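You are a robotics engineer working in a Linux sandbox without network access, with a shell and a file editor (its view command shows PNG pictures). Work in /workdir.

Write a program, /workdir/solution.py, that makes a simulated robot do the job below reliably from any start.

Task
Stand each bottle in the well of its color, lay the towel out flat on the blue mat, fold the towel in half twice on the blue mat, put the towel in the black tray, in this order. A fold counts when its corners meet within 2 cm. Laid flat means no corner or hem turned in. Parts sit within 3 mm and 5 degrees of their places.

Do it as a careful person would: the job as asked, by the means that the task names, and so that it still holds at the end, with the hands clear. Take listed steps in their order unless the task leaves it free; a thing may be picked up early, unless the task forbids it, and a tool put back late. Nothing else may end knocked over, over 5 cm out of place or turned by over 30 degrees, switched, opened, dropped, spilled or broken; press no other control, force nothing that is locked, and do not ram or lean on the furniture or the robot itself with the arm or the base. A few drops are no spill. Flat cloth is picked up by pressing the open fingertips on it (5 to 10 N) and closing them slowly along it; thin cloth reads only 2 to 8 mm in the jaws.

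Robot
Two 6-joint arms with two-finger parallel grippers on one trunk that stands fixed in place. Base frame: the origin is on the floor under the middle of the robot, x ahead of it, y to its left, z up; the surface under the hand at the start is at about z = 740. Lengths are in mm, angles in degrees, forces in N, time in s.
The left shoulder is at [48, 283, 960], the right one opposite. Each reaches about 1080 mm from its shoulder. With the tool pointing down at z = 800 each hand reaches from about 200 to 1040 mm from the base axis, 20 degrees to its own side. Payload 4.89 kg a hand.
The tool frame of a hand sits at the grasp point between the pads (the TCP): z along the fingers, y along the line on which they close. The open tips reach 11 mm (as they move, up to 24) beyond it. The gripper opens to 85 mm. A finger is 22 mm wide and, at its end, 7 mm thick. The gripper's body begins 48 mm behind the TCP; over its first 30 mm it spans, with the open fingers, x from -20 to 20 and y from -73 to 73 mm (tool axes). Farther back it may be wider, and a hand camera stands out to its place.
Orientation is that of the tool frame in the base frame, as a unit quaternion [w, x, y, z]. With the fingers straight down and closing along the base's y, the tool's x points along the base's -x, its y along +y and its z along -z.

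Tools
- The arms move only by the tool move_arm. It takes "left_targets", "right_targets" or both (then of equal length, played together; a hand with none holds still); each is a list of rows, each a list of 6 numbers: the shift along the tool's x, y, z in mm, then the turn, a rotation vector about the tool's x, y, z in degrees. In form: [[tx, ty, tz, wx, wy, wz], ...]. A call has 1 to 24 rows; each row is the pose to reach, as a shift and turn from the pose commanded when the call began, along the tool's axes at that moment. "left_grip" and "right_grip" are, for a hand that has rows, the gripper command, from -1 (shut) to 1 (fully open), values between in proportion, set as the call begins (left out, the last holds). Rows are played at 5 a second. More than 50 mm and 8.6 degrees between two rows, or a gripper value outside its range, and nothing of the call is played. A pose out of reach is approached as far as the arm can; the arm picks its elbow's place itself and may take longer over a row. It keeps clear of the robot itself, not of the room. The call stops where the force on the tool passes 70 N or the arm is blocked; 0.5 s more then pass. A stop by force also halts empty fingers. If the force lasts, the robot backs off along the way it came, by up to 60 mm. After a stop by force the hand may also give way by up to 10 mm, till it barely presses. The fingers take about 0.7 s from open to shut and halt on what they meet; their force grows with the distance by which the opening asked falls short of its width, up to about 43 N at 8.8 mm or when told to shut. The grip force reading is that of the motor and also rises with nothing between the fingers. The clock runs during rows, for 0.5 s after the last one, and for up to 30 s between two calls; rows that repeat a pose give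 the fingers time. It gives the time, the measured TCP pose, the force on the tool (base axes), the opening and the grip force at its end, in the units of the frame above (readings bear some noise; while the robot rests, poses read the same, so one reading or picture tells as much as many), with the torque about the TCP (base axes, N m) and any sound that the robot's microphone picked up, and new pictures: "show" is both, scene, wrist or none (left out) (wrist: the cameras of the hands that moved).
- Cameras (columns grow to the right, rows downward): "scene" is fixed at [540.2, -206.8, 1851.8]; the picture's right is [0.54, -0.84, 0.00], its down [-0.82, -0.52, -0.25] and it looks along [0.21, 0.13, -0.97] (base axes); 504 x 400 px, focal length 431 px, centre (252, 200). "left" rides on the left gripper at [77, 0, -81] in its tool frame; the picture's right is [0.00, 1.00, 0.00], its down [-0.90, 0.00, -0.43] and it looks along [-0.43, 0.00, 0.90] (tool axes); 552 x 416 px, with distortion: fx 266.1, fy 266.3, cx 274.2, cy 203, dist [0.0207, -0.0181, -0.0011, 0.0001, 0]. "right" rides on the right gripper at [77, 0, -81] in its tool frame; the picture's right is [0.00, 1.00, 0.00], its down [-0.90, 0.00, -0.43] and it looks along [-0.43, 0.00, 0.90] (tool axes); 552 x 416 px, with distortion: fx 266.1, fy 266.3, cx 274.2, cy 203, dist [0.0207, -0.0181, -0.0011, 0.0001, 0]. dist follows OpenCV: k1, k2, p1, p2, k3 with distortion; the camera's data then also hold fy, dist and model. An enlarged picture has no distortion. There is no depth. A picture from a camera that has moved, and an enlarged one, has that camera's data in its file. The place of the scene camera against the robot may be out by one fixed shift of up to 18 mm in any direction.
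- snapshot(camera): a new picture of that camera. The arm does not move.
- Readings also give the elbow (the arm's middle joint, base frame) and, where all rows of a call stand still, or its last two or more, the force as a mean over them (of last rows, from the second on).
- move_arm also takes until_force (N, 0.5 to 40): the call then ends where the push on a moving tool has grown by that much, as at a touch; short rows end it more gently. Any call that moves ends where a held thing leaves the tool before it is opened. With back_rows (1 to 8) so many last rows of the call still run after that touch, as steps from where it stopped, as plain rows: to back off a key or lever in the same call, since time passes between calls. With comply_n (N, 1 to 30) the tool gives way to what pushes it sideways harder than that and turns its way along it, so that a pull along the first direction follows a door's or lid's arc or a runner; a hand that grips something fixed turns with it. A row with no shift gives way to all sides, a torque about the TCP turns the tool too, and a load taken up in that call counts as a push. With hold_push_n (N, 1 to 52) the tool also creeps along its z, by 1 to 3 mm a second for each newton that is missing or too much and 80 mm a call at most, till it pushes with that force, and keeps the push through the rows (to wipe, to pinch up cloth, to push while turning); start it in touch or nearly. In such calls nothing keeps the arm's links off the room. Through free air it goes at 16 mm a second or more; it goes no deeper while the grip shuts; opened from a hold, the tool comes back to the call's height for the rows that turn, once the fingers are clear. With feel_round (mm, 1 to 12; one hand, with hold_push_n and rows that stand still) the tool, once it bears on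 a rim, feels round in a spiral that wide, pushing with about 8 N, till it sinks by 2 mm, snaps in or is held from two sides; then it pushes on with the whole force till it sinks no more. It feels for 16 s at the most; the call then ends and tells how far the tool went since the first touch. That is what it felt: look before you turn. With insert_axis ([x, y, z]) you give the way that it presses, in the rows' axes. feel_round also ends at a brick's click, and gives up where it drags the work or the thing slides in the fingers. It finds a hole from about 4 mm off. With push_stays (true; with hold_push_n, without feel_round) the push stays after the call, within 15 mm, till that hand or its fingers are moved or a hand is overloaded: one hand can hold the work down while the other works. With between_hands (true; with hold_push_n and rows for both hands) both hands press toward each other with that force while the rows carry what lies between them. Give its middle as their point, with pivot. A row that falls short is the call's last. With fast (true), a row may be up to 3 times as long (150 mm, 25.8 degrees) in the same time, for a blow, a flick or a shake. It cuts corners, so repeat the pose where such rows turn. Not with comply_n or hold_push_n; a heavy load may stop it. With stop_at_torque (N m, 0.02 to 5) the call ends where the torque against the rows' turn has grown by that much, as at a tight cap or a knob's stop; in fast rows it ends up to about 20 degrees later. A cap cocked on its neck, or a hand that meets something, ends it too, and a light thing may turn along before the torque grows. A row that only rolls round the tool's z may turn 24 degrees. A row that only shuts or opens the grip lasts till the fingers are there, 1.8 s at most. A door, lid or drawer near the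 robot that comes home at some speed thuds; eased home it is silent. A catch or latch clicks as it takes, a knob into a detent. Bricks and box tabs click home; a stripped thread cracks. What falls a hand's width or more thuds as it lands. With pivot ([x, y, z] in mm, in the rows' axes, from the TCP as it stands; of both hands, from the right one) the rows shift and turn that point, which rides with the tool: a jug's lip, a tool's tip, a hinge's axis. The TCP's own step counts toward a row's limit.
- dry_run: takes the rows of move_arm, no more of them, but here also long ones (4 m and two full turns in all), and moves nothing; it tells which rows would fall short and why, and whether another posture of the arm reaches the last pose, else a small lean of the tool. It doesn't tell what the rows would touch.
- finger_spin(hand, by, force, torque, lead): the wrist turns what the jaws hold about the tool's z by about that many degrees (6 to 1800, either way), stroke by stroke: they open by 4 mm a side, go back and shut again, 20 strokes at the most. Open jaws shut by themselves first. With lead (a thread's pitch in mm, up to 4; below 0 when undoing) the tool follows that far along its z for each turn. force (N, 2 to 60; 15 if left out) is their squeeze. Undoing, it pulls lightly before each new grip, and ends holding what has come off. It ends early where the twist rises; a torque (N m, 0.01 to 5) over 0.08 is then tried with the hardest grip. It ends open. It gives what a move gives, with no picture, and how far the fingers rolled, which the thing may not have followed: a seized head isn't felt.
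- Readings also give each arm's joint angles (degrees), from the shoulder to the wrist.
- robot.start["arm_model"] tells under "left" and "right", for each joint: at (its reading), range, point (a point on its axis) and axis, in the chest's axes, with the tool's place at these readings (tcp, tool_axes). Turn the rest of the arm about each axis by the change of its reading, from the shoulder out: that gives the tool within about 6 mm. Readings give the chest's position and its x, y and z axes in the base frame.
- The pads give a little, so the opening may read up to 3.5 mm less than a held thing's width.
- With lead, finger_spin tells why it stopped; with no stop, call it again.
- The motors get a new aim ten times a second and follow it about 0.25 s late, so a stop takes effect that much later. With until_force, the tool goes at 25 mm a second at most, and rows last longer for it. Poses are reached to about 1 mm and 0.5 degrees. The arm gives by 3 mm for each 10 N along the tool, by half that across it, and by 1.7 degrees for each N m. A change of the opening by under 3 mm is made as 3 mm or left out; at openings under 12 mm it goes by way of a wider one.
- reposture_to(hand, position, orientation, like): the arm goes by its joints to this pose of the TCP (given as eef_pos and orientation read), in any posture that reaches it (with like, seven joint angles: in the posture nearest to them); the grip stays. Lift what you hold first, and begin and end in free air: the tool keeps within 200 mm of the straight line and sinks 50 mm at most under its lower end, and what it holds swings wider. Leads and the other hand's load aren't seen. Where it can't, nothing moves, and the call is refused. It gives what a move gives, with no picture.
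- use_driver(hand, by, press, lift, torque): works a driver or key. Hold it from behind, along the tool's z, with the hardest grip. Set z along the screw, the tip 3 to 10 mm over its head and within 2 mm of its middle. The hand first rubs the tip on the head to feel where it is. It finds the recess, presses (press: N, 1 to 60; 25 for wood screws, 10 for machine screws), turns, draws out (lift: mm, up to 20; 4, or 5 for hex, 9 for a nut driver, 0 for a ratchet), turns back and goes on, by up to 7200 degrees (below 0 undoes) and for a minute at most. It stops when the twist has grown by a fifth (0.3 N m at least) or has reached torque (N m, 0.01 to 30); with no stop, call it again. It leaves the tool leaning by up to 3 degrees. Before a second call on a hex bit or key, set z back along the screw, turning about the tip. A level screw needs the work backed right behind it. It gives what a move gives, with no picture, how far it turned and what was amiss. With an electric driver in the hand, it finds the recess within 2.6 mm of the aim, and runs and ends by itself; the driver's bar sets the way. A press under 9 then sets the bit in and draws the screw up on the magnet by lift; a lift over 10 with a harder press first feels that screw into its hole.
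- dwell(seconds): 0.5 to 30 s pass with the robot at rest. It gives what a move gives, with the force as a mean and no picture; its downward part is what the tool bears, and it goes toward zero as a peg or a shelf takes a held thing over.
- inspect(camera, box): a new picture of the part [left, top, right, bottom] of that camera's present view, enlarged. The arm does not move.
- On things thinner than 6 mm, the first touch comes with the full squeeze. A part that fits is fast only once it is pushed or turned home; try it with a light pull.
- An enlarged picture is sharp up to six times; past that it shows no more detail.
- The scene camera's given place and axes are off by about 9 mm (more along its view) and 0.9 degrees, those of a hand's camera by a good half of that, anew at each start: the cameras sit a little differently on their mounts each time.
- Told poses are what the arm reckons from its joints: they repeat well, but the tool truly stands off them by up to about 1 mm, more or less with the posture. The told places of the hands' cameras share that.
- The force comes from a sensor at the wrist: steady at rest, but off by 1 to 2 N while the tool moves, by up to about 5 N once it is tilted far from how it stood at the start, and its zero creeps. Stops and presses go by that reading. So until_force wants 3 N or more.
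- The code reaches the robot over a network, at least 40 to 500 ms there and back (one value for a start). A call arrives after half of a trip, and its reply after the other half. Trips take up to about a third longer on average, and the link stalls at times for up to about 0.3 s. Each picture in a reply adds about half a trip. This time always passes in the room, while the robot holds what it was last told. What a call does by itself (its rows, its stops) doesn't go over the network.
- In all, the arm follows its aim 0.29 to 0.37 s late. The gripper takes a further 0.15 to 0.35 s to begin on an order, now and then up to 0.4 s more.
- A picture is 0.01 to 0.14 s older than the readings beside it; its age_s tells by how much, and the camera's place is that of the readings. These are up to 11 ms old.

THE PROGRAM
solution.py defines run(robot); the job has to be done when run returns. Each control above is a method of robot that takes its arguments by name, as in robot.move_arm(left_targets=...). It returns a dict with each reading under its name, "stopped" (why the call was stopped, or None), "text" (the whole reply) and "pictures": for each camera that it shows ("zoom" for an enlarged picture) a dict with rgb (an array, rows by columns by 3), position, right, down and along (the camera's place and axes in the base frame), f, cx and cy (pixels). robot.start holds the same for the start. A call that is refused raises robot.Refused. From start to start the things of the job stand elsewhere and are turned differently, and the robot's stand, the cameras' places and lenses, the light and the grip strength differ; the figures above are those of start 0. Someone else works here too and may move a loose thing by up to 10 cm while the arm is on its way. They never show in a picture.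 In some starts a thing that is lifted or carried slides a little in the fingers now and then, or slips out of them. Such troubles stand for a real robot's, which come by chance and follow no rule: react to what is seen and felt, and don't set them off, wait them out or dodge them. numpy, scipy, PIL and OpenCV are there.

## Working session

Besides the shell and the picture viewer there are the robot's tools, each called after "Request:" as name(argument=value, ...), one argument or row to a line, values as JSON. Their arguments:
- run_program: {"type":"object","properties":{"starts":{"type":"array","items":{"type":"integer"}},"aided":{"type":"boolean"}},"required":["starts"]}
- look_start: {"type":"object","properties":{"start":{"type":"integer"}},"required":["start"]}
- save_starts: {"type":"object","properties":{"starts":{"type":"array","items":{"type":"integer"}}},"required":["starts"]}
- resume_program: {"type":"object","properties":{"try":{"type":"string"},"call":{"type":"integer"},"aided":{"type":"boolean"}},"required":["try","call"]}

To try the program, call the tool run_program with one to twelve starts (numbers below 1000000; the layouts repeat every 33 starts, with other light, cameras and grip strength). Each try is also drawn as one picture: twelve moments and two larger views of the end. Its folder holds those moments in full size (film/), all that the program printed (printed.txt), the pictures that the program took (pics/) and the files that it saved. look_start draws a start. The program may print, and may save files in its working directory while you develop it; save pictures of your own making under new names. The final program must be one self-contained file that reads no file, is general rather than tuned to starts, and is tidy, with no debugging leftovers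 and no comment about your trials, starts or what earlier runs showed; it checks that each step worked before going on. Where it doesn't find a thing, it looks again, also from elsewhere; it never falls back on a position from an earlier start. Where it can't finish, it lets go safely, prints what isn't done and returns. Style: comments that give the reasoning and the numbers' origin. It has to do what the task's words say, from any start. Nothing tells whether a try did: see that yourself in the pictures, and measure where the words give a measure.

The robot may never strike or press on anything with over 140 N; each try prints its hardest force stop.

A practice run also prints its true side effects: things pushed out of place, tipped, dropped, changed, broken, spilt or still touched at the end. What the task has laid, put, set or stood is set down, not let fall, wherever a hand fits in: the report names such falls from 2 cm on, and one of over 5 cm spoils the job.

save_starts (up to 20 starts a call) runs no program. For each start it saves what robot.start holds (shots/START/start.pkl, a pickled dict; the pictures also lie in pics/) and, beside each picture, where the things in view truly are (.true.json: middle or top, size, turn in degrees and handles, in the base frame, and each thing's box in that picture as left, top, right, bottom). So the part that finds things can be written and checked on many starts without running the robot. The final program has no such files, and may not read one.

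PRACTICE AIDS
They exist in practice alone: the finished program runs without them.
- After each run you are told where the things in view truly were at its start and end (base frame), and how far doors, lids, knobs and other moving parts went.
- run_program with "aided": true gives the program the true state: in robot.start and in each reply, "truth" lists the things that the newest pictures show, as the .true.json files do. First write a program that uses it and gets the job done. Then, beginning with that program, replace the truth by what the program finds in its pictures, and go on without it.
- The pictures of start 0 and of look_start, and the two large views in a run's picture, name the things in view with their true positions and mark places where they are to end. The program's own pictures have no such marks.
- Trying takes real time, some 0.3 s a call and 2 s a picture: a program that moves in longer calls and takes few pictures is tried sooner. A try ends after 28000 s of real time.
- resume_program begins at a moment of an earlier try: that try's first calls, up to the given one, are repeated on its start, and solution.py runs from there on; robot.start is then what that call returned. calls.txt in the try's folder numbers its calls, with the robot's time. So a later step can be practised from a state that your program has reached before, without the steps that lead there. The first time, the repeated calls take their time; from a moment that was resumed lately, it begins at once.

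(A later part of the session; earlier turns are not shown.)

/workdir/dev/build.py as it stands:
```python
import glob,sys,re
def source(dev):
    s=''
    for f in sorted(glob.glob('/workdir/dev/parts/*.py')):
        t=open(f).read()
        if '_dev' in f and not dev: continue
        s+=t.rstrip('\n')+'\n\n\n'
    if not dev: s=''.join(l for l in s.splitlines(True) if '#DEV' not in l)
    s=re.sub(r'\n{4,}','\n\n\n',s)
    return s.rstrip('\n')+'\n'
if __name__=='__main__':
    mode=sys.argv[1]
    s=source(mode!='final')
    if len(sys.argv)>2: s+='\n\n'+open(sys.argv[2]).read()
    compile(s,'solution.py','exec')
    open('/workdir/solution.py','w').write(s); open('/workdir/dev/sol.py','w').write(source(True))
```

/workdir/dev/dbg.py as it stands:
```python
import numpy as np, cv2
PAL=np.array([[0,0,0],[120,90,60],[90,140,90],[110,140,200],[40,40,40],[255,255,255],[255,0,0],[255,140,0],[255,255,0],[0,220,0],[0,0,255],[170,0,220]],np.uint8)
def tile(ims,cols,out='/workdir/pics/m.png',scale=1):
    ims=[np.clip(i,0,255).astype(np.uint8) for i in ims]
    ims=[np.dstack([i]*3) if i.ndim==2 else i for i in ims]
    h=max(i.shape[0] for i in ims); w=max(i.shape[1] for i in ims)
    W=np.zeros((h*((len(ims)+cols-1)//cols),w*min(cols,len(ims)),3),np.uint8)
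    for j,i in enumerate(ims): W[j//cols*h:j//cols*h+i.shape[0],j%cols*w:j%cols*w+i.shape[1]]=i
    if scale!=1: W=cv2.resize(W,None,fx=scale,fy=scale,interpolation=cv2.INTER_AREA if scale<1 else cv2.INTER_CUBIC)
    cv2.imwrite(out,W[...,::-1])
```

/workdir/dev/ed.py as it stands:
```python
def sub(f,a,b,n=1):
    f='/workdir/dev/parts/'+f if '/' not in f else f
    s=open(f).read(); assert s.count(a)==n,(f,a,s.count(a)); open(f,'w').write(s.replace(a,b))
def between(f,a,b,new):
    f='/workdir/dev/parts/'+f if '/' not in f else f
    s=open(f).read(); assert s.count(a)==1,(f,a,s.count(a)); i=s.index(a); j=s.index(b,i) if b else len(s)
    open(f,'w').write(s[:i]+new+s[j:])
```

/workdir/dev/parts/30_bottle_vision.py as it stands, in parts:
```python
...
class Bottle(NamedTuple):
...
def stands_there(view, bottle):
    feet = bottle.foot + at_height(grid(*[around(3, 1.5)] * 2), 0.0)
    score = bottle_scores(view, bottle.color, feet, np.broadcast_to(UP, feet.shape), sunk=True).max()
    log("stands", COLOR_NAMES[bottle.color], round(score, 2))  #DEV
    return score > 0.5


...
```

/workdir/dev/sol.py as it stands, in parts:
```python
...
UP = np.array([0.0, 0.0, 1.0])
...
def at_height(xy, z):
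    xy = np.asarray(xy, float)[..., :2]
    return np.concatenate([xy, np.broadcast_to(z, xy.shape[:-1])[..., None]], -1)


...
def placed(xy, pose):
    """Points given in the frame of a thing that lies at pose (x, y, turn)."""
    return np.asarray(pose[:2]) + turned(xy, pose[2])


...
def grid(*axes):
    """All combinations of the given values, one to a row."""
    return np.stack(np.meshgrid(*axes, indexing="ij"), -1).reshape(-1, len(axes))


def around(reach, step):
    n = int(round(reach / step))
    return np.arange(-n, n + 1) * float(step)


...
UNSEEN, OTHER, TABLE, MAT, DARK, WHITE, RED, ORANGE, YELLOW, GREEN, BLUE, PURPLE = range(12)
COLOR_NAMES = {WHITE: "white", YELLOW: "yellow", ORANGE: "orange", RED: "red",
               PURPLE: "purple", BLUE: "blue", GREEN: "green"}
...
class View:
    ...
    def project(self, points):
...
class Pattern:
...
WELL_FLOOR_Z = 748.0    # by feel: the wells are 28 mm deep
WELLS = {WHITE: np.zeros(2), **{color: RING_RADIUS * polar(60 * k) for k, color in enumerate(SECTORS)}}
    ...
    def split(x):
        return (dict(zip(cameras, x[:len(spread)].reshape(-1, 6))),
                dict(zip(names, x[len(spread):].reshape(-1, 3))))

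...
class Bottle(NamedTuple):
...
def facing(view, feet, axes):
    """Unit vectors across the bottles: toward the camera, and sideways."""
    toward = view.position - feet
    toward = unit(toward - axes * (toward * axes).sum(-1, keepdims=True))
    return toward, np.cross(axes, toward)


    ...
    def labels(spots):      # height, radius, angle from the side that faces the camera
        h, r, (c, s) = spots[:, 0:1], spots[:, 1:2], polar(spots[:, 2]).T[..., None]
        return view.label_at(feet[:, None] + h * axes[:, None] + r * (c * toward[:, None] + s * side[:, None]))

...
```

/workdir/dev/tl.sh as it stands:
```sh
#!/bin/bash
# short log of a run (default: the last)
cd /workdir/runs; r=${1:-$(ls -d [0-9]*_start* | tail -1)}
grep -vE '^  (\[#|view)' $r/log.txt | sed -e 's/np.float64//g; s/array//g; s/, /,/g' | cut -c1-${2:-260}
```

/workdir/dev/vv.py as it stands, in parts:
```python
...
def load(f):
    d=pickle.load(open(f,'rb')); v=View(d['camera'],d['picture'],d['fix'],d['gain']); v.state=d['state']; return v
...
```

```bash
cd /workdir/dev; cat parts/30_bottle_vision.py; ./tl.sh 045_start15 200 | sed -n 1,200p | grep -nE "== bottle|lowered|plan|seen" | sed -n 1,45p
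```

```text
# ---------------------------------------------------------------- finding bottles

# A bottle's radius at heights above its bottom, measured in pictures: body, shoulder, cap, nozzle.
BOTTLE_RADIUS, BOTTLE_HEIGHT = 17.0, 112.0
BOTTLE_PROFILE = ((0, 68, 80, 92, 95, 112), (17, 17, 11, 11, 5, 2.5))


class Bottle(NamedTuple):
    color: int
    foot: np.ndarray    # middle of its bottom
    axis: np.ndarray

    @property
    def upright(self):
        return self.axis[2] > 0.9

    def point(self, height):
        return self.foot + self.axis * height

    def distance(self, points):
        """Roughly how far points are outside the bottle."""
        height = (points - self.foot) @ self.axis
        inside = np.clip(height, 0, BOTTLE_HEIGHT)
        radial = np.linalg.norm(points - self.point(height[..., None]), axis=-1) - np.interp(inside, *BOTTLE_PROFILE)
        return np.where(height == inside, radial, np.hypot(np.maximum(radial, 0), height - inside))


def facing(view, feet, axes):
    """Unit vectors across the bottles: toward the camera, and sideways."""
    toward = view.position - feet
    toward = unit(toward - axes * (toward * axes).sum(-1, keepdims=True))
    return toward, np.cross(axes, toward)


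def bottle_scores(view, color, feet, axes, sunk=False):
    """How well a bottle at each place explains the picture, from 0 to 1. Of one that is `sunk`
    in a well only the top counts, as the rest is hidden and its own color lies all round it."""
    toward, side = facing(view, feet, axes)

    def labels(spots):      # height, radius, angle from the side that faces the camera
        h, r, (c, s) = spots[:, 0:1], spots[:, 1:2], polar(spots[:, 2]).T[..., None]
        return view.label_at(feet[:, None] + h * axes[:, None] + r * (c * toward[:, None] + s * side[:, None]))

    body = labels(np.r_[grid([60] if sunk else [8, 25, 42, 60], [16], [-40, 0, 40]), grid([71], [15], [-45, 0, 45])]) == color
    cap = labels(np.r_[grid([87], [10], [-40, 0, 40]), grid([93, 104], [0], [0])]) == WHITE
    if sunk:
        return body.mean(1) * cap.mean(1)
    beside = labels(np.r_[grid([10, 35, 60], [24], [-90, 90]), grid([-9], [21], [-25, 25])]) != color
    beside_cap = labels(grid([108], [15], [-90, 90])) != WHITE
    return body.mean(1) * (0.4 + 0.6 * cap.mean(1)) * (0.3 + 0.6 * beside.mean(1) + 0.1 * beside_cap.mean(1))


def stands_there(view, bottle):
    feet = bottle.foot + at_height(grid(*[around(3, 1.5)] * 2), 0.0)
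    score = bottle_scores(view, bottle.color, feet, np.broadcast_to(UP, feet.shape), sunk=True).max()
    log("stands", COLOR_NAMES[bottle.color], round(score, 2))  #DEV
    return score > 0.5


def bottle_edges(view, bottle):
    """Outline of a bottle for this camera: points, outward normals, tangents and classes inside."""
    toward, side = facing(view, bottle.foot, bottle.axis)
    offset = view.position - bottle.foot
    graze = np.degrees(np.arccos(min(BOTTLE_RADIUS / max(offset @ toward, 1), 1)))
    flanks = grid(np.arange(6, 64, 4), [BOTTLE_RADIUS], [-graze, graze])
    bottom = grid([0.5], [16.3], np.arange(-60, 61, 8))
    collar = grid([80.5], [11], np.arange(-60, 61, 12))
    crown = grid([92], [11], [105, 115, 125, 135, -105, -115, -125, -135])
    spots = np.r_[flanks, bottom, collar, crown]
    c, s = polar(spots[:, 2]).T[..., None]
    radial = c * toward + s * side
    points = bottle.point(spots[:, 0:1]) + spots[:, 1:2] * radial
    tangents = np.cross(bottle.axis, radial)
    tangents[:len(flanks)] = bottle.axis
    # The normals are set square to the line of sight, so that a millimetre is one on the picture too.
    normals = unit(np.cross(tangents, points - view.position))
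    normals *= np.sign((normals * radial).sum(1, keepdims=True))
    inner = np.repeat([bottle.color, WHITE], [len(flanks) + len(bottom), len(collar) + len(crown)])
    return points, normals, inner


def fit_bottle(view, bottle):
    """Shifts and turns the bottle on the table till its outline fits. Returns it with the share
    of the outline that was found."""
    size = view.pixel_size(bottle.point(50))
    for reach in np.maximum([7, 5, 3.5, 3], 4 * size):
        points, normals, inner = bottle_edges(view, bottle)
        offsets, clear, _ = view.find_edges(points, normals, inner, reach)
        if clear.sum() < 10:
            return bottle, 0.0
        pivot = bottle.point(34)
        effect = np.c_[normals[:, :2], cross((points - pivot)[:, :2], normals[:, :2]) * np.radians(1)][clear]
        step = least_squares(lambda x: np.r_[effect @ x - offsets[clear], 0.1 * x], np.zeros(3),
                             loss="soft_l1", f_scale=size / 2).x
        turn = rotation(UP * step[2])
        bottle = Bottle(bottle.color, pivot + turn @ (bottle.foot - pivot) + at_height(step, 0.0), turn @ bottle.axis)
    return bottle, float((clear & (np.abs(offsets) < 1.5)).mean())


def find_bottle(view, color, places, lying=False):
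    """The bottle of this color, standing or lying at one of these points of the surface, and its score."""
    if lying:
        middles = places + UP * BOTTLE_RADIUS
        middles = middles[view.label_at(middles) == color]
        middles = middles[::len(middles) // 600 + 1]
        directions = at_height(polar(np.arange(0, 360, 10)), 0.0)
        axes = np.tile(directions, (len(middles), 1))
        feet = np.repeat(middles, len(directions), axis=0) - axes * 34
    else:
        feet = places[np.isin(view.label_at(places + UP * 20), (color, WHITE))]
        axes = np.broadcast_to(UP, feet.shape)
    if not len(feet):
        return None, 0.0
    scores = bottle_scores(view, color, feet, axes)
    best = scores.argmax()
    bottle, outline = fit_bottle(view, Bottle(color, feet[best], axes[best]))
    score = max(scores[best], bottle_scores(view, color, bottle.foot[None], bottle.axis[None])[0])
    return bottle, score * min(1.0, 0.6 + outline)
13:== bottle white 1
14:plan ('right',np.int64(20),np.int64(25),'stand')
15:seen Bottle(color=5,foot=([936.6, 59.3,742. ]),axis=([0.,0.,1.])) 0.95 ([935.0,58.0,798.0],-138.0,0)
16:lowered to [780.   59.8 736.7] ([868.0,69.0,759.0],-113.0,90)
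33:== bottle white 2
34:plan ('right',np.int64(180),np.int64(45),'stand')
35:seen Bottle(color=5,foot=([919.7, 48.1,759. ]),axis=([-0.9, 0.4, 0. ])) 0.9999999999999999 ([868.0,69.0,759.0],-113.0,90)
36:lowered to [780.9  60.2 742.6] ([781.0,60.0,798.0],9.0,0)
38:== bottle white 3
39:plan ('right',np.int64(20),np.int64(0),'well')
40:seen Bottle(color=5,foot=([781.1, 61.3,742. ]),axis=([0.,0.,1.])) 0.9999999999999999 ([781.0,60.0,798.0],9.0,0)
42:lowered to [ 689.1 -489.6  747.9] ([689.0,-491.0,804.0],9.0,1)
44:== bottle yellow 1
45:plan ('right',np.int64(10),np.int64(15),'well')
46:seen Bottle(color=8,foot=([938.8,-68.4,742. ]),axis=([0.,0.,1.])) 0.95 ([937.0,-70.0,798.0],-105.0,0)
48:lowered to [ 703.3 -544.7  747.6] ([702.0,-544.0,804.0],-159.0,0)
50:== bottle orange 1
51:plan ('right',np.int64(0),np.int64(0),'well')
52:seen Bottle(color=7,foot=([ 776.9,-243.5, 742. ]),axis=([0.,0.,1.])) 0.704 ([776.0,-244.0,798.0],31.0,0)
54:lowered to [ 742.4 -506.9  748.4] ([741.0,-507.0,804.0],27.0,0)
56:== bottle red 1
57:plan ('right',np.int64(30),np.int64(0),'well')
58:seen Bottle(color=6,foot=([749.1,-97.2,742. ]),axis=([0.,0.,1.])) 0.9999999999999999 ([748.0,-98.0,798.0],79.0,0)
60:lowered to [ 730.1 -452.7  748.1] ([730.0,-454.0,804.0],109.0,0)
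62:== bottle purple 1
63:plan ('right',np.int64(10),np.int64(0),'well')
64:seen Bottle(color=11,foot=([ 704.,-218., 742.]),axis=([0.,0.,1.])) 0.9999999999999999 ([704.0,-219.0,798.0],-121.0,0)
66:lowered to [ 677.4 -437.4  748. ] ([676.0,-438.0,804.0],-166.0,0)
68:== bottle blue 1
69:plan ('right',np.int64(10),np.int64(0),'well')
70:seen Bottle(color=10,foot=([ 842. ,-156.8, 742. ]),axis=([0.,0.,1.])) 0.9999999999999999 ([841.0,-158.0,798.0],6.0,0)
72:lowered to [ 637.1 -474.   747.8] ([636.0,-475.0,804.0],6.0,1)
74:== bottle green 1
75:plan ('right',np.int64(20),np.int64(0),'well')
76:seen Bottle(color=9,foot=([755.8,-31.9,742. ]),axis=([0.,0.,1.])) 0.9999999999999999 ([755.0,-33.0,798.0],124.0,0)
78:lowered to [ 650.5 -527.5  747.9] ([649.0,-528.0,804.0],89.0,0)
88:== bottle blue 2
98:== bottle blue 3
108:== bottle blue 4
118:== bottle blue 5
128:== bottle blue 6
138:== bottle blue 7
148:== bottle blue 8
158:== bottle blue 9
168:== bottle blue 10
```

```bash
cd /workdir/dev; sed -n 1,175p parts/10_vision.py
```

```text
# ---------------------------------------------------------------- geometry

UP = np.array([0.0, 0.0, 1.0])
TABLE_Z = 740.0     # given with the task; every contact is still made by feel
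MAT_Z = 742.0       # the mat is 2 mm thick
CADDY_Z = 776.0     # the caddy is a block 36 mm high


def unit(v):
    v = np.asarray(v, float)
    return v / np.maximum(np.linalg.norm(v, axis=-1, keepdims=True), 1e-9)


def dist(a, b):
    return float(np.linalg.norm(np.subtract(a, b)))


def polar(degrees):
    a = np.radians(degrees)
    return np.stack([np.cos(a), np.sin(a)], -1)


def heading(v):
    return float(np.degrees(np.arctan2(v[1], v[0])))


def wrap(degrees, period=360.0):
    return (degrees + period / 2) % period - period / 2


def left_of(v):
    v = np.asarray(v, float)
    return np.stack([-v[..., 1], v[..., 0]], -1)


def cross(a, b):
    return (left_of(a) * b).sum(-1)


def at_height(xy, z):
    xy = np.asarray(xy, float)[..., :2]
    return np.concatenate([xy, np.broadcast_to(z, xy.shape[:-1])[..., None]], -1)


def turned(xy, degrees):
    """Points of the plane turned about the origin (both arguments broadcast)."""
    d = polar(degrees)
    xy = np.asarray(xy, float)
    return xy[..., :1] * d + xy[..., 1:2] * left_of(d)


def placed(xy, pose):
    """Points given in the frame of a thing that lies at pose (x, y, turn)."""
    return np.asarray(pose[:2]) + turned(xy, pose[2])


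def local(xy, pose):
    return turned(np.asarray(xy, float)[..., :2] - np.asarray(pose[:2]), -pose[2])


def rotation(rotvec_degrees):
    return Rotation.from_rotvec(rotvec_degrees, degrees=True).as_matrix()


def rotvec(matrix):
    return Rotation.from_matrix(matrix).as_rotvec(degrees=True)


def grid(*axes):
    """All combinations of the given values, one to a row."""
    return np.stack(np.meshgrid(*axes, indexing="ij"), -1).reshape(-1, len(axes))


def around(reach, step):
    n = int(round(reach / step))
    return np.arange(-n, n + 1) * float(step)


# ---------------------------------------------------------------- pictures

UNSEEN, OTHER, TABLE, MAT, DARK, WHITE, RED, ORANGE, YELLOW, GREEN, BLUE, PURPLE = range(12)
COLOR_NAMES = {WHITE: "white", YELLOW: "yellow", ORANGE: "orange", RED: "red",
               PURPLE: "purple", BLUE: "blue", GREEN: "green"}

# Hue (degrees), saturation and value of each class, measured in pictures that were
# balanced so that the green table reads TABLE_RGB. Later rows overrule earlier ones.
TABLE_RGB = np.array([96.0, 132.0, 96.0])
COLOR_RANGES = [
    (WHITE, (0, 360), (0.00, 0.24), (0.38, 9)),
    (TABLE, (88, 165), (0.17, 0.47), (0.20, 9)),
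    (MAT, (195, 240), (0.32, 0.66), (0.20, 9)),
    (RED, (340, 360), (0.52, 1), (0.22, 9)),
    (RED, (0, 11), (0.52, 1), (0.22, 9)),
    (ORANGE, (11, 37), (0.62, 1), (0.38, 9)),
    (YELLOW, (39, 78), (0.55, 1), (0.33, 9)),
    (ORANGE, (11, 42), (0.50, 1), (0.66, 9)),     # overexposed
    (YELLOW, (48, 85), (0.44, 1), (0.66, 9)),     # overexposed
    (GREEN, (95, 165), (0.47, 1), (0.18, 9)),
    (BLUE, (212, 248), (0.66, 1), (0.20, 9)),
    (PURPLE, (252, 305), (0.40, 1), (0.18, 9)),
    (DARK, (0, 360), (0.00, 0.40), (0.00, 0.30)),
    (DARK, (0, 360), (0.00, 1), (0.00, 0.16)),
]


def disc(diameter):
    n = 2 * int(diameter / 2) + 1
    return cv2.getStructuringElement(cv2.MORPH_ELLIPSE, (n, n))


class View:
    """A picture and its camera. `fix` is the measured error of the camera's mount: a shift
    (mm) and a turn (degrees) in the camera's own axes."""

    def __init__(self, camera, picture, fix, last_gain=None):
        self.camera = camera
        self.told_position = np.array(picture["position"], float)
        told = np.array([picture["right"], picture["down"], picture["along"]], float).T
        self.told_axes = Rotation.from_matrix(told).as_matrix()
        self.focal = np.array([picture["f"], picture.get("fy", picture["f"])], float)
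        self.centre = np.array([picture["cx"], picture["cy"]], float) - 0.5
        self.lens = np.array(picture.get("dist", np.zeros(5)), float)
        self.set_fix(fix)
        rgb = np.ascontiguousarray(picture["rgb"][..., :3], np.uint8)
        self.gain = self._balance(rgb, last_gain)
        self.rgb = (rgb * self.gain).astype(np.float32)
        self.hsv = cv2.cvtColor(cv2.GaussianBlur(self.rgb, (0, 0), 0.8) / 255, cv2.COLOR_RGB2HSV)
        self.labels = np.full(rgb.shape[:2], OTHER, np.uint8)
        for label, *ranges in COLOR_RANGES:
            low, high = np.array(ranges, float).T
            self.labels[cv2.inRange(self.hsv, low, high) > 0] = label
        # The gloss along the blue bottle's back has the color of the mat.
        between = cv2.morphologyEx((self.labels == BLUE).astype(np.uint8), cv2.MORPH_CLOSE, disc(19))
        self.labels[(between > 0) & (self.labels == MAT)] = BLUE

    @staticmethod
    def _balance(rgb, last_gain):
        """Gains that undo the light and the camera's cast; the last ones if too little table shows."""
        green = cv2.inRange(cv2.cvtColor(rgb, cv2.COLOR_RGB2HSV), (38, 40, 40), (88, 120, 255)) > 0
        if green.mean() > 0.1:
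            return TABLE_RGB / np.median(rgb[green], 0)
        return np.ones(3) if last_gain is None else last_gain

    def set_fix(self, fix):
        self.position = self.told_position + self.told_axes @ fix[:3]
        self.axes = self.told_axes @ rotation(fix[3:])

    def project(self, points):
        d = (np.asarray(points, float) - self.position) @ self.axes
        n = np.clip(d[..., :2] / np.maximum(d[..., 2:], 1e-3), -1.8, 1.8)
        if self.lens.any():
            k1, k2, p1, p2, k3 = self.lens
            x, y = n[..., 0], n[..., 1]
            r2 = np.minimum(x * x + y * y, 2.2)     # the polynomial only holds within the picture
            radial = 1 + r2 * (k1 + r2 * (k2 + r2 * k3))
            n = np.stack([x * radial + 2 * p1 * x * y + p2 * (r2 + 2 * x * x),
                          y * radial + p1 * (r2 + 2 * y * y) + 2 * p2 * x * y], -1)
        return n * self.focal + self.centre

    def own_rays(self, points):
        """Directions to the points in the camera's axes: what the pixels say, whatever the fix."""
        return (np.asarray(points, float) - self.position) @ self.axes

    def on_plane(self, own_rays, z):
        rays = own_rays @ self.axes.T
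        return self.position + rays * ((z - self.position[2]) / rays[..., 2])[..., None]

    def label_at(self, points):
        u, v = np.moveaxis(np.rint(self.project(points)).astype(int), -1, 0)
        rows, columns = self.labels.shape
        inside = (u >= 0) & (u < columns) & (v >= 0) & (v < rows)
        return np.where(inside, self.labels[v.clip(0, rows - 1), u.clip(0, columns - 1)], UNSEEN)

    def color_at(self, points):
        """Colors at a two-dimensional array of points."""
```

```bash
cd /workdir/dev; grep -nE "stands|view|== bottle blue" ../runs/045_start15/log.txt | sed -n '/blue 1/,/blue 3/p' | tr '\n' ';' | cut -c1-1200; cat vv.py raw.py
```

```text
180:== bottle blue 1;183:  view 38 right;188:  view 39 right;195:  view 40 right;196:stands blue 1.0;200:  view 41 right;205:  view 42 right;212:  view 43 right;213:stands green 1.0;215:  view 44 right;217:stands white 1.0;218:stands yellow 1.0;219:stands orange 1.0;220:stands red 1.0;221:stands purple 1.0;222:stands blue 0.33;223:stands green 1.0;224:== bottle blue 2;226:  view 45 right;228:stands white 1.0;229:stands yellow 1.0;230:stands orange 1.0;231:stands red 1.0;232:stands purple 1.0;233:stands blue 0.33;234:stands green 1.0;236:  view 46 scene;237:  view 47 scene;239:  view 48 left;240:  view 49 right;242:  view 50 left;243:  view 51 right;245:== bottle blue 3;399:== bottle blue 10;402:  view 101 right;404:stands white 1.0;405:stands yellow 1.0;406:stands orange 1.0;407:stands red 1.0;408:stands purple 1.0;409:stands blue 0.33;410:stands green 1.0;412:  view 102 scene;413:  view 103 scene;415:  view 104 left;416:  view 105 right;418:  view 106 left;419:  view 107 right;421:== bottle blue 11;424:  view 108 right;426:stands white 1.0;427:stands yellow 1.0;428:stands orange 1.0;429:stands red 1.0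;430:stands purple 1.0;431:stands blue 0.33;432:stands green 1.0;434:  view 109 s
import pickle,glob,json,numpy as np,cv2
import build; exec(build.source(True))
LOGFILE=None
from dbg import tile
def load(f):
    d=pickle.load(open(f,'rb')); v=View(d['camera'],d['picture'],d['fix'],d['gain']); v.state=d['state']; return v
def pose_of(v,h=None):
    h=h or v.camera; w,x,y,z=v.state[h+'_orientation']
    return Pose(np.array(v.state[h+'_eef_pos'],float),Rotation.from_quat([x,y,z,w]).as_matrix())
def pic(png,fix):
    import json
    d=json.load(open(png[:-4]+'.json')); d['rgb']=cv2.imread(png)[...,::-1]
    return View('x',d,fix)
def ortho(v,x0,x1,y0,y1,cell=1.0,z=744.):
    xs=np.arange(x1,x0,-cell); ys=np.arange(y1,y0,-cell)
    return v.color_at(at_height(np.stack(np.meshgrid(xs,ys,indexing='ij'),-1),z))
def draw(o,low,high,true=None,cell=1.5,text=None):
    im=np.clip(ortho(o.view,low[0],high[0],low[1],high[1],cell,o.z),0,255).astype(np.uint8).copy()
    px=lambda p:(int(round((high[1]-p[1])/cell)),int(round((high[0]-p[0])/cell)))
    for p in o.points[::4]: cv2.circle(im,px(p),0,(255,255,255),-1)
    for c in o.corners:
        col=(255,0,0) if c.score>0.5 else (255,200,0)
        cv2.line(im,px(c.point),px(c.point+25*c.inward),col,1); 
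        if c.score>0.3: cv2.line(im,px(c.point),px(c.point+40*c.hem),(255,0,255),1)
        cv2.putText(im,f'{c.score:.1f}',tuple(np.add(px(c.point-16*c.inward),(-10,4))),0,0.4,col,1)
    if true is not None:
        for p in true: cv2.circle(im,px(p),3,(0,255,255),1)
    if text: cv2.putText(im,text,(3,12),0,0.42,(255,255,255),1)
    return im
# raw.py run cols scale n n n ... [box=l,t,r,b]: the program's own pictures
import sys,pickle,numpy as np,cv2
a=[x for x in sys.argv[4:] if '=' not in x]; box=[x for x in sys.argv[4:] if '=' in x]
ims=[]
for n in a:
    run,n=n.split(':') if ':' in n else (sys.argv[1],n)
    run=run if 'start' in run else '%s_start%s'%tuple(run.split('s'))
    im=pickle.load(open(f'../runs/{run}/v{int(n):03d}.pkl','rb'))['picture']['rgb'][...,:3]
    if box: l,t,r,b=map(int,box[0][4:].split(',')); im=im[t:b,l:r]
    s=float(sys.argv[3]); im=cv2.resize(np.ascontiguousarray(im),None,fx=s,fy=s,interpolation=cv2.INTER_CUBIC)
    if ims: im=cv2.resize(im,ims[0].shape[1::-1])
    cv2.putText(im,f'{run[:3]}s{run[9:]}:{n}',(3,12),0,0.42,(255,255,0),1); ims.append(im)
c=int(sys.argv[2])
while len(ims)%c: ims.append(np.zeros_like(ims[0]))
cv2.imwrite('../pics/m.png',np.vstack([np.hstack(ims[i:i+c]) for i in range(0,len(ims),c)])[...,::-1])
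```

```bash
cd /workdir/dev; cat > t4.py <<'E'
from vv import *
v=load('../runs/045_start15/v044.pkl'); b=pickle.load(open('../runs/045_start15/bench.pkl','rb'))
foot=at_height(placed(WELLS[BLUE],b['poses']['caddy']),WELL_FLOOR_Z)
u,w=v.project(foot+UP*70).astype(int)
pal=np.array([[0,0,0],[128,128,128],[0,100,0],[100,150,255],[30,30,30],[255,255,255],[255,0,0],[255,128,0],[255,255,0],[0,255,0],[0,0,255],[160,0,200]],np.uint8)
sl=np.s_[max(w-45,0):w+45,u-45:u+45]
im=np.hstack([np.clip(v.rgb[sl],0,255).astype(np.uint8),pal[v.labels[sl]]])
cv2.imwrite('../pics/m.png',cv2.resize(im,None,fx=4,fy=4,interpolation=0)[...,::-1])
feet=foot[None];axes=UP[None]; toward,side=facing(v,feet,axes)
for h,r in ((60,16),(71,15),(45,16)):
  for a in (-40,0,40):
    p=foot+h*UP+r*(np.cos(np.radians(a))*toward[0]+np.sin(np.radians(a))*side[0]); x,y=np.rint(v.project(p)).astype(int); print(h,a,v.labels[y,x],(v.hsv[y,x]*[1,100,100]).round())
E
python3 t4.py
```

```text
60 -40 10 [224.  53.  33.]
60 0 1 [350.   2.  37.]
60 40 1 [253.  29.  36.]
71 -40 10 [224.  68.  38.]
71 0 3 [233.  40.  38.]
71 40 1 [243.  41.  35.]
45 -40 10 [226.  37.  32.]
45 0 1 [350.   2.  37.]
45 40 1 [261.  18.  36.]
```

View /workdir/pics/m.png

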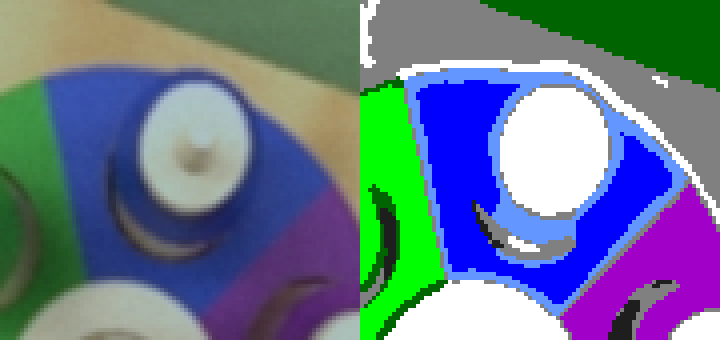

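```bash
cd /workdir/dev; python3 - <<'E'
from ed import *
sub('parts/30_bottle_vision.py','''    body = labels(np.r_[grid([60] if sunk else [8, 25, 42, 60], [16], [-40, 0, 40]), grid([71], [15], [-45, 0, 45])]) == color
    cap = labels(np.r_[grid([87], [10], [-40, 0, 40]), grid([93, 104], [0], [0])]) == WHITE
    if sunk:
        return body.mean(1) * cap.mean(1)
''','''    cap = labels(np.r_[grid([87], [10], [-40, 0, 40]), grid([93, 104], [0], [0])]) == WHITE
    if sunk:    # blurred with the cap, the narrow blue shoulder looks as pale as the mat
        shoulder = labels(grid([70], [15], around(80, 40)))
        return ((shoulder == color) | (shoulder == MAT) & (color == BLUE)).mean(1) * cap.mean(1)
    body = labels(np.r_[grid([8, 25, 42, 60], [16], [-40, 0, 40]), grid([71], [15], [-45, 0, 45])]) == color
''')
E
cat > t4.py <<'E'
from vv import *
import re,os
res=[]
def log(*a): res.append(a[2])
import vv; vv.log=log
for d in sorted(glob.glob('../runs/04[45]_start*')):
    if not os.path.exists(d+'/bench.pkl'): continue
    L=open(d+'/log.txt').read().split('\n'); b=pickle.load(open(d+'/bench.pkl','rb'))
    idx=[i for i,l in enumerate(L) if l.startswith('stands white') and L[i+1].startswith('stands yellow')]
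    for i in idx[:1]+idx[-1:][:len(idx)>1]:
        n=[int(l.split()[1]) for l in L[:i] if l.startswith('  view')][-1]
        v=load(f'{d}/v{n:03d}.pkl'); res.clear()
        for c in COLOR_NAMES: stands_there(v,Bottle(c,at_height(placed(WELLS[c],b['poses']['caddy']),WELL_FLOOR_Z),UP))
        print(d[8:],n,[float(l.split()[2]) for l in L[i:i+7]],np.array(res).tolist())
E
python3 t4.py
```

```text
045_start0 23 [1.0, 1.0, 0.0, 0.0, 0.0, 0.0, 0.0] [1.0, 1.0, 0.0, 0.0, 0.08, 0.16, 0.0]
045_start0 56 [1.0, 1.0, 1.0, 1.0, 1.0, 1.0, 1.0] [1.0, 1.0, 1.0, 1.0, 1.0, 1.0, 1.0]
045_start1 33 [1.0, 1.0, 1.0, 1.0, 1.0, 1.0, 1.0] [1.0, 1.0, 1.0, 1.0, 1.0, 1.0, 1.0]
045_start10 35 [1.0, 1.0, 1.0, 1.0, 1.0, 0.83, 1.0] [1.0, 1.0, 1.0, 1.0, 1.0, 1.0, 1.0]
045_start12 39 [1.0, 1.0, 1.0, 1.0, 1.0, 1.0, 1.0] [1.0, 1.0, 1.0, 1.0, 1.0, 1.0, 1.0]
045_start14 19 [1.0, 0.0, 0.0, 0.0, 0.0, 0.0, 0.0] [1.0, 0.0, 0.0, 0.0, 0.04, 0.08, 0.0]
045_start14 46 [1.0, 1.0, 1.0, 1.0, 1.0, 1.0, 1.0] [1.0, 1.0, 1.0, 1.0, 1.0, 1.0, 1.0]
045_start15 14 [0.0, 0.0, 0.0, 0.0, 0.0, 0.0, 0.0] [0.0, 0.0, 0.0, 0.0, 0.0, 0.0, 0.0]
045_start15 115 [1.0, 1.0, 1.0, 1.0, 1.0, 0.33, 1.0] [1.0, 1.0, 1.0, 1.0, 1.0, 1.0, 1.0]
045_start16 37 [1.0, 1.0, 1.0, 1.0, 1.0, 1.0, 1.0] [1.0, 1.0, 1.0, 1.0, 1.0, 1.0, 1.0]
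045_start18 41 [1.0, 1.0, 1.0, 1.0, 1.0, 1.0, 1.0] [1.0, 1.0, 1.0, 1.0, 1.0, 1.0, 1.0]
045_start3 37 [1.0, 1.0, 1.0, 1.0, 1.0, 1.0, 1.0] [1.0, 1.0, 1.0, 1.0, 1.0, 1.0, 1.0]
045_start5 35 [1.0, 1.0, 1.0, 1.0, 1.0, 0.83, 1.0] [1.0, 1.0, 1.0, 1.0, 1.0, 1.0, 1.0]
045_start7 37 [1.0, 1.0, 1.0, 1.0, 1.0, 1.0, 1.0] [1.0, 1.0, 1.0, 1.0, 1.0, 1.0, 1.0]
045_start9 15 [0.0, 0.0, 0.0, 0.0, 0.0, 0.0, 0.0] [0.0, 0.0, 0.0, 0.0, 0.08, 0.08, 0.0]
045_start9 43 [1.0, 1.0, 1.0, 1.0, 1.0, 1.0, 1.0] [1.0, 1.0, 1.0, 1.0, 1.0, 1.0, 1.0]
```

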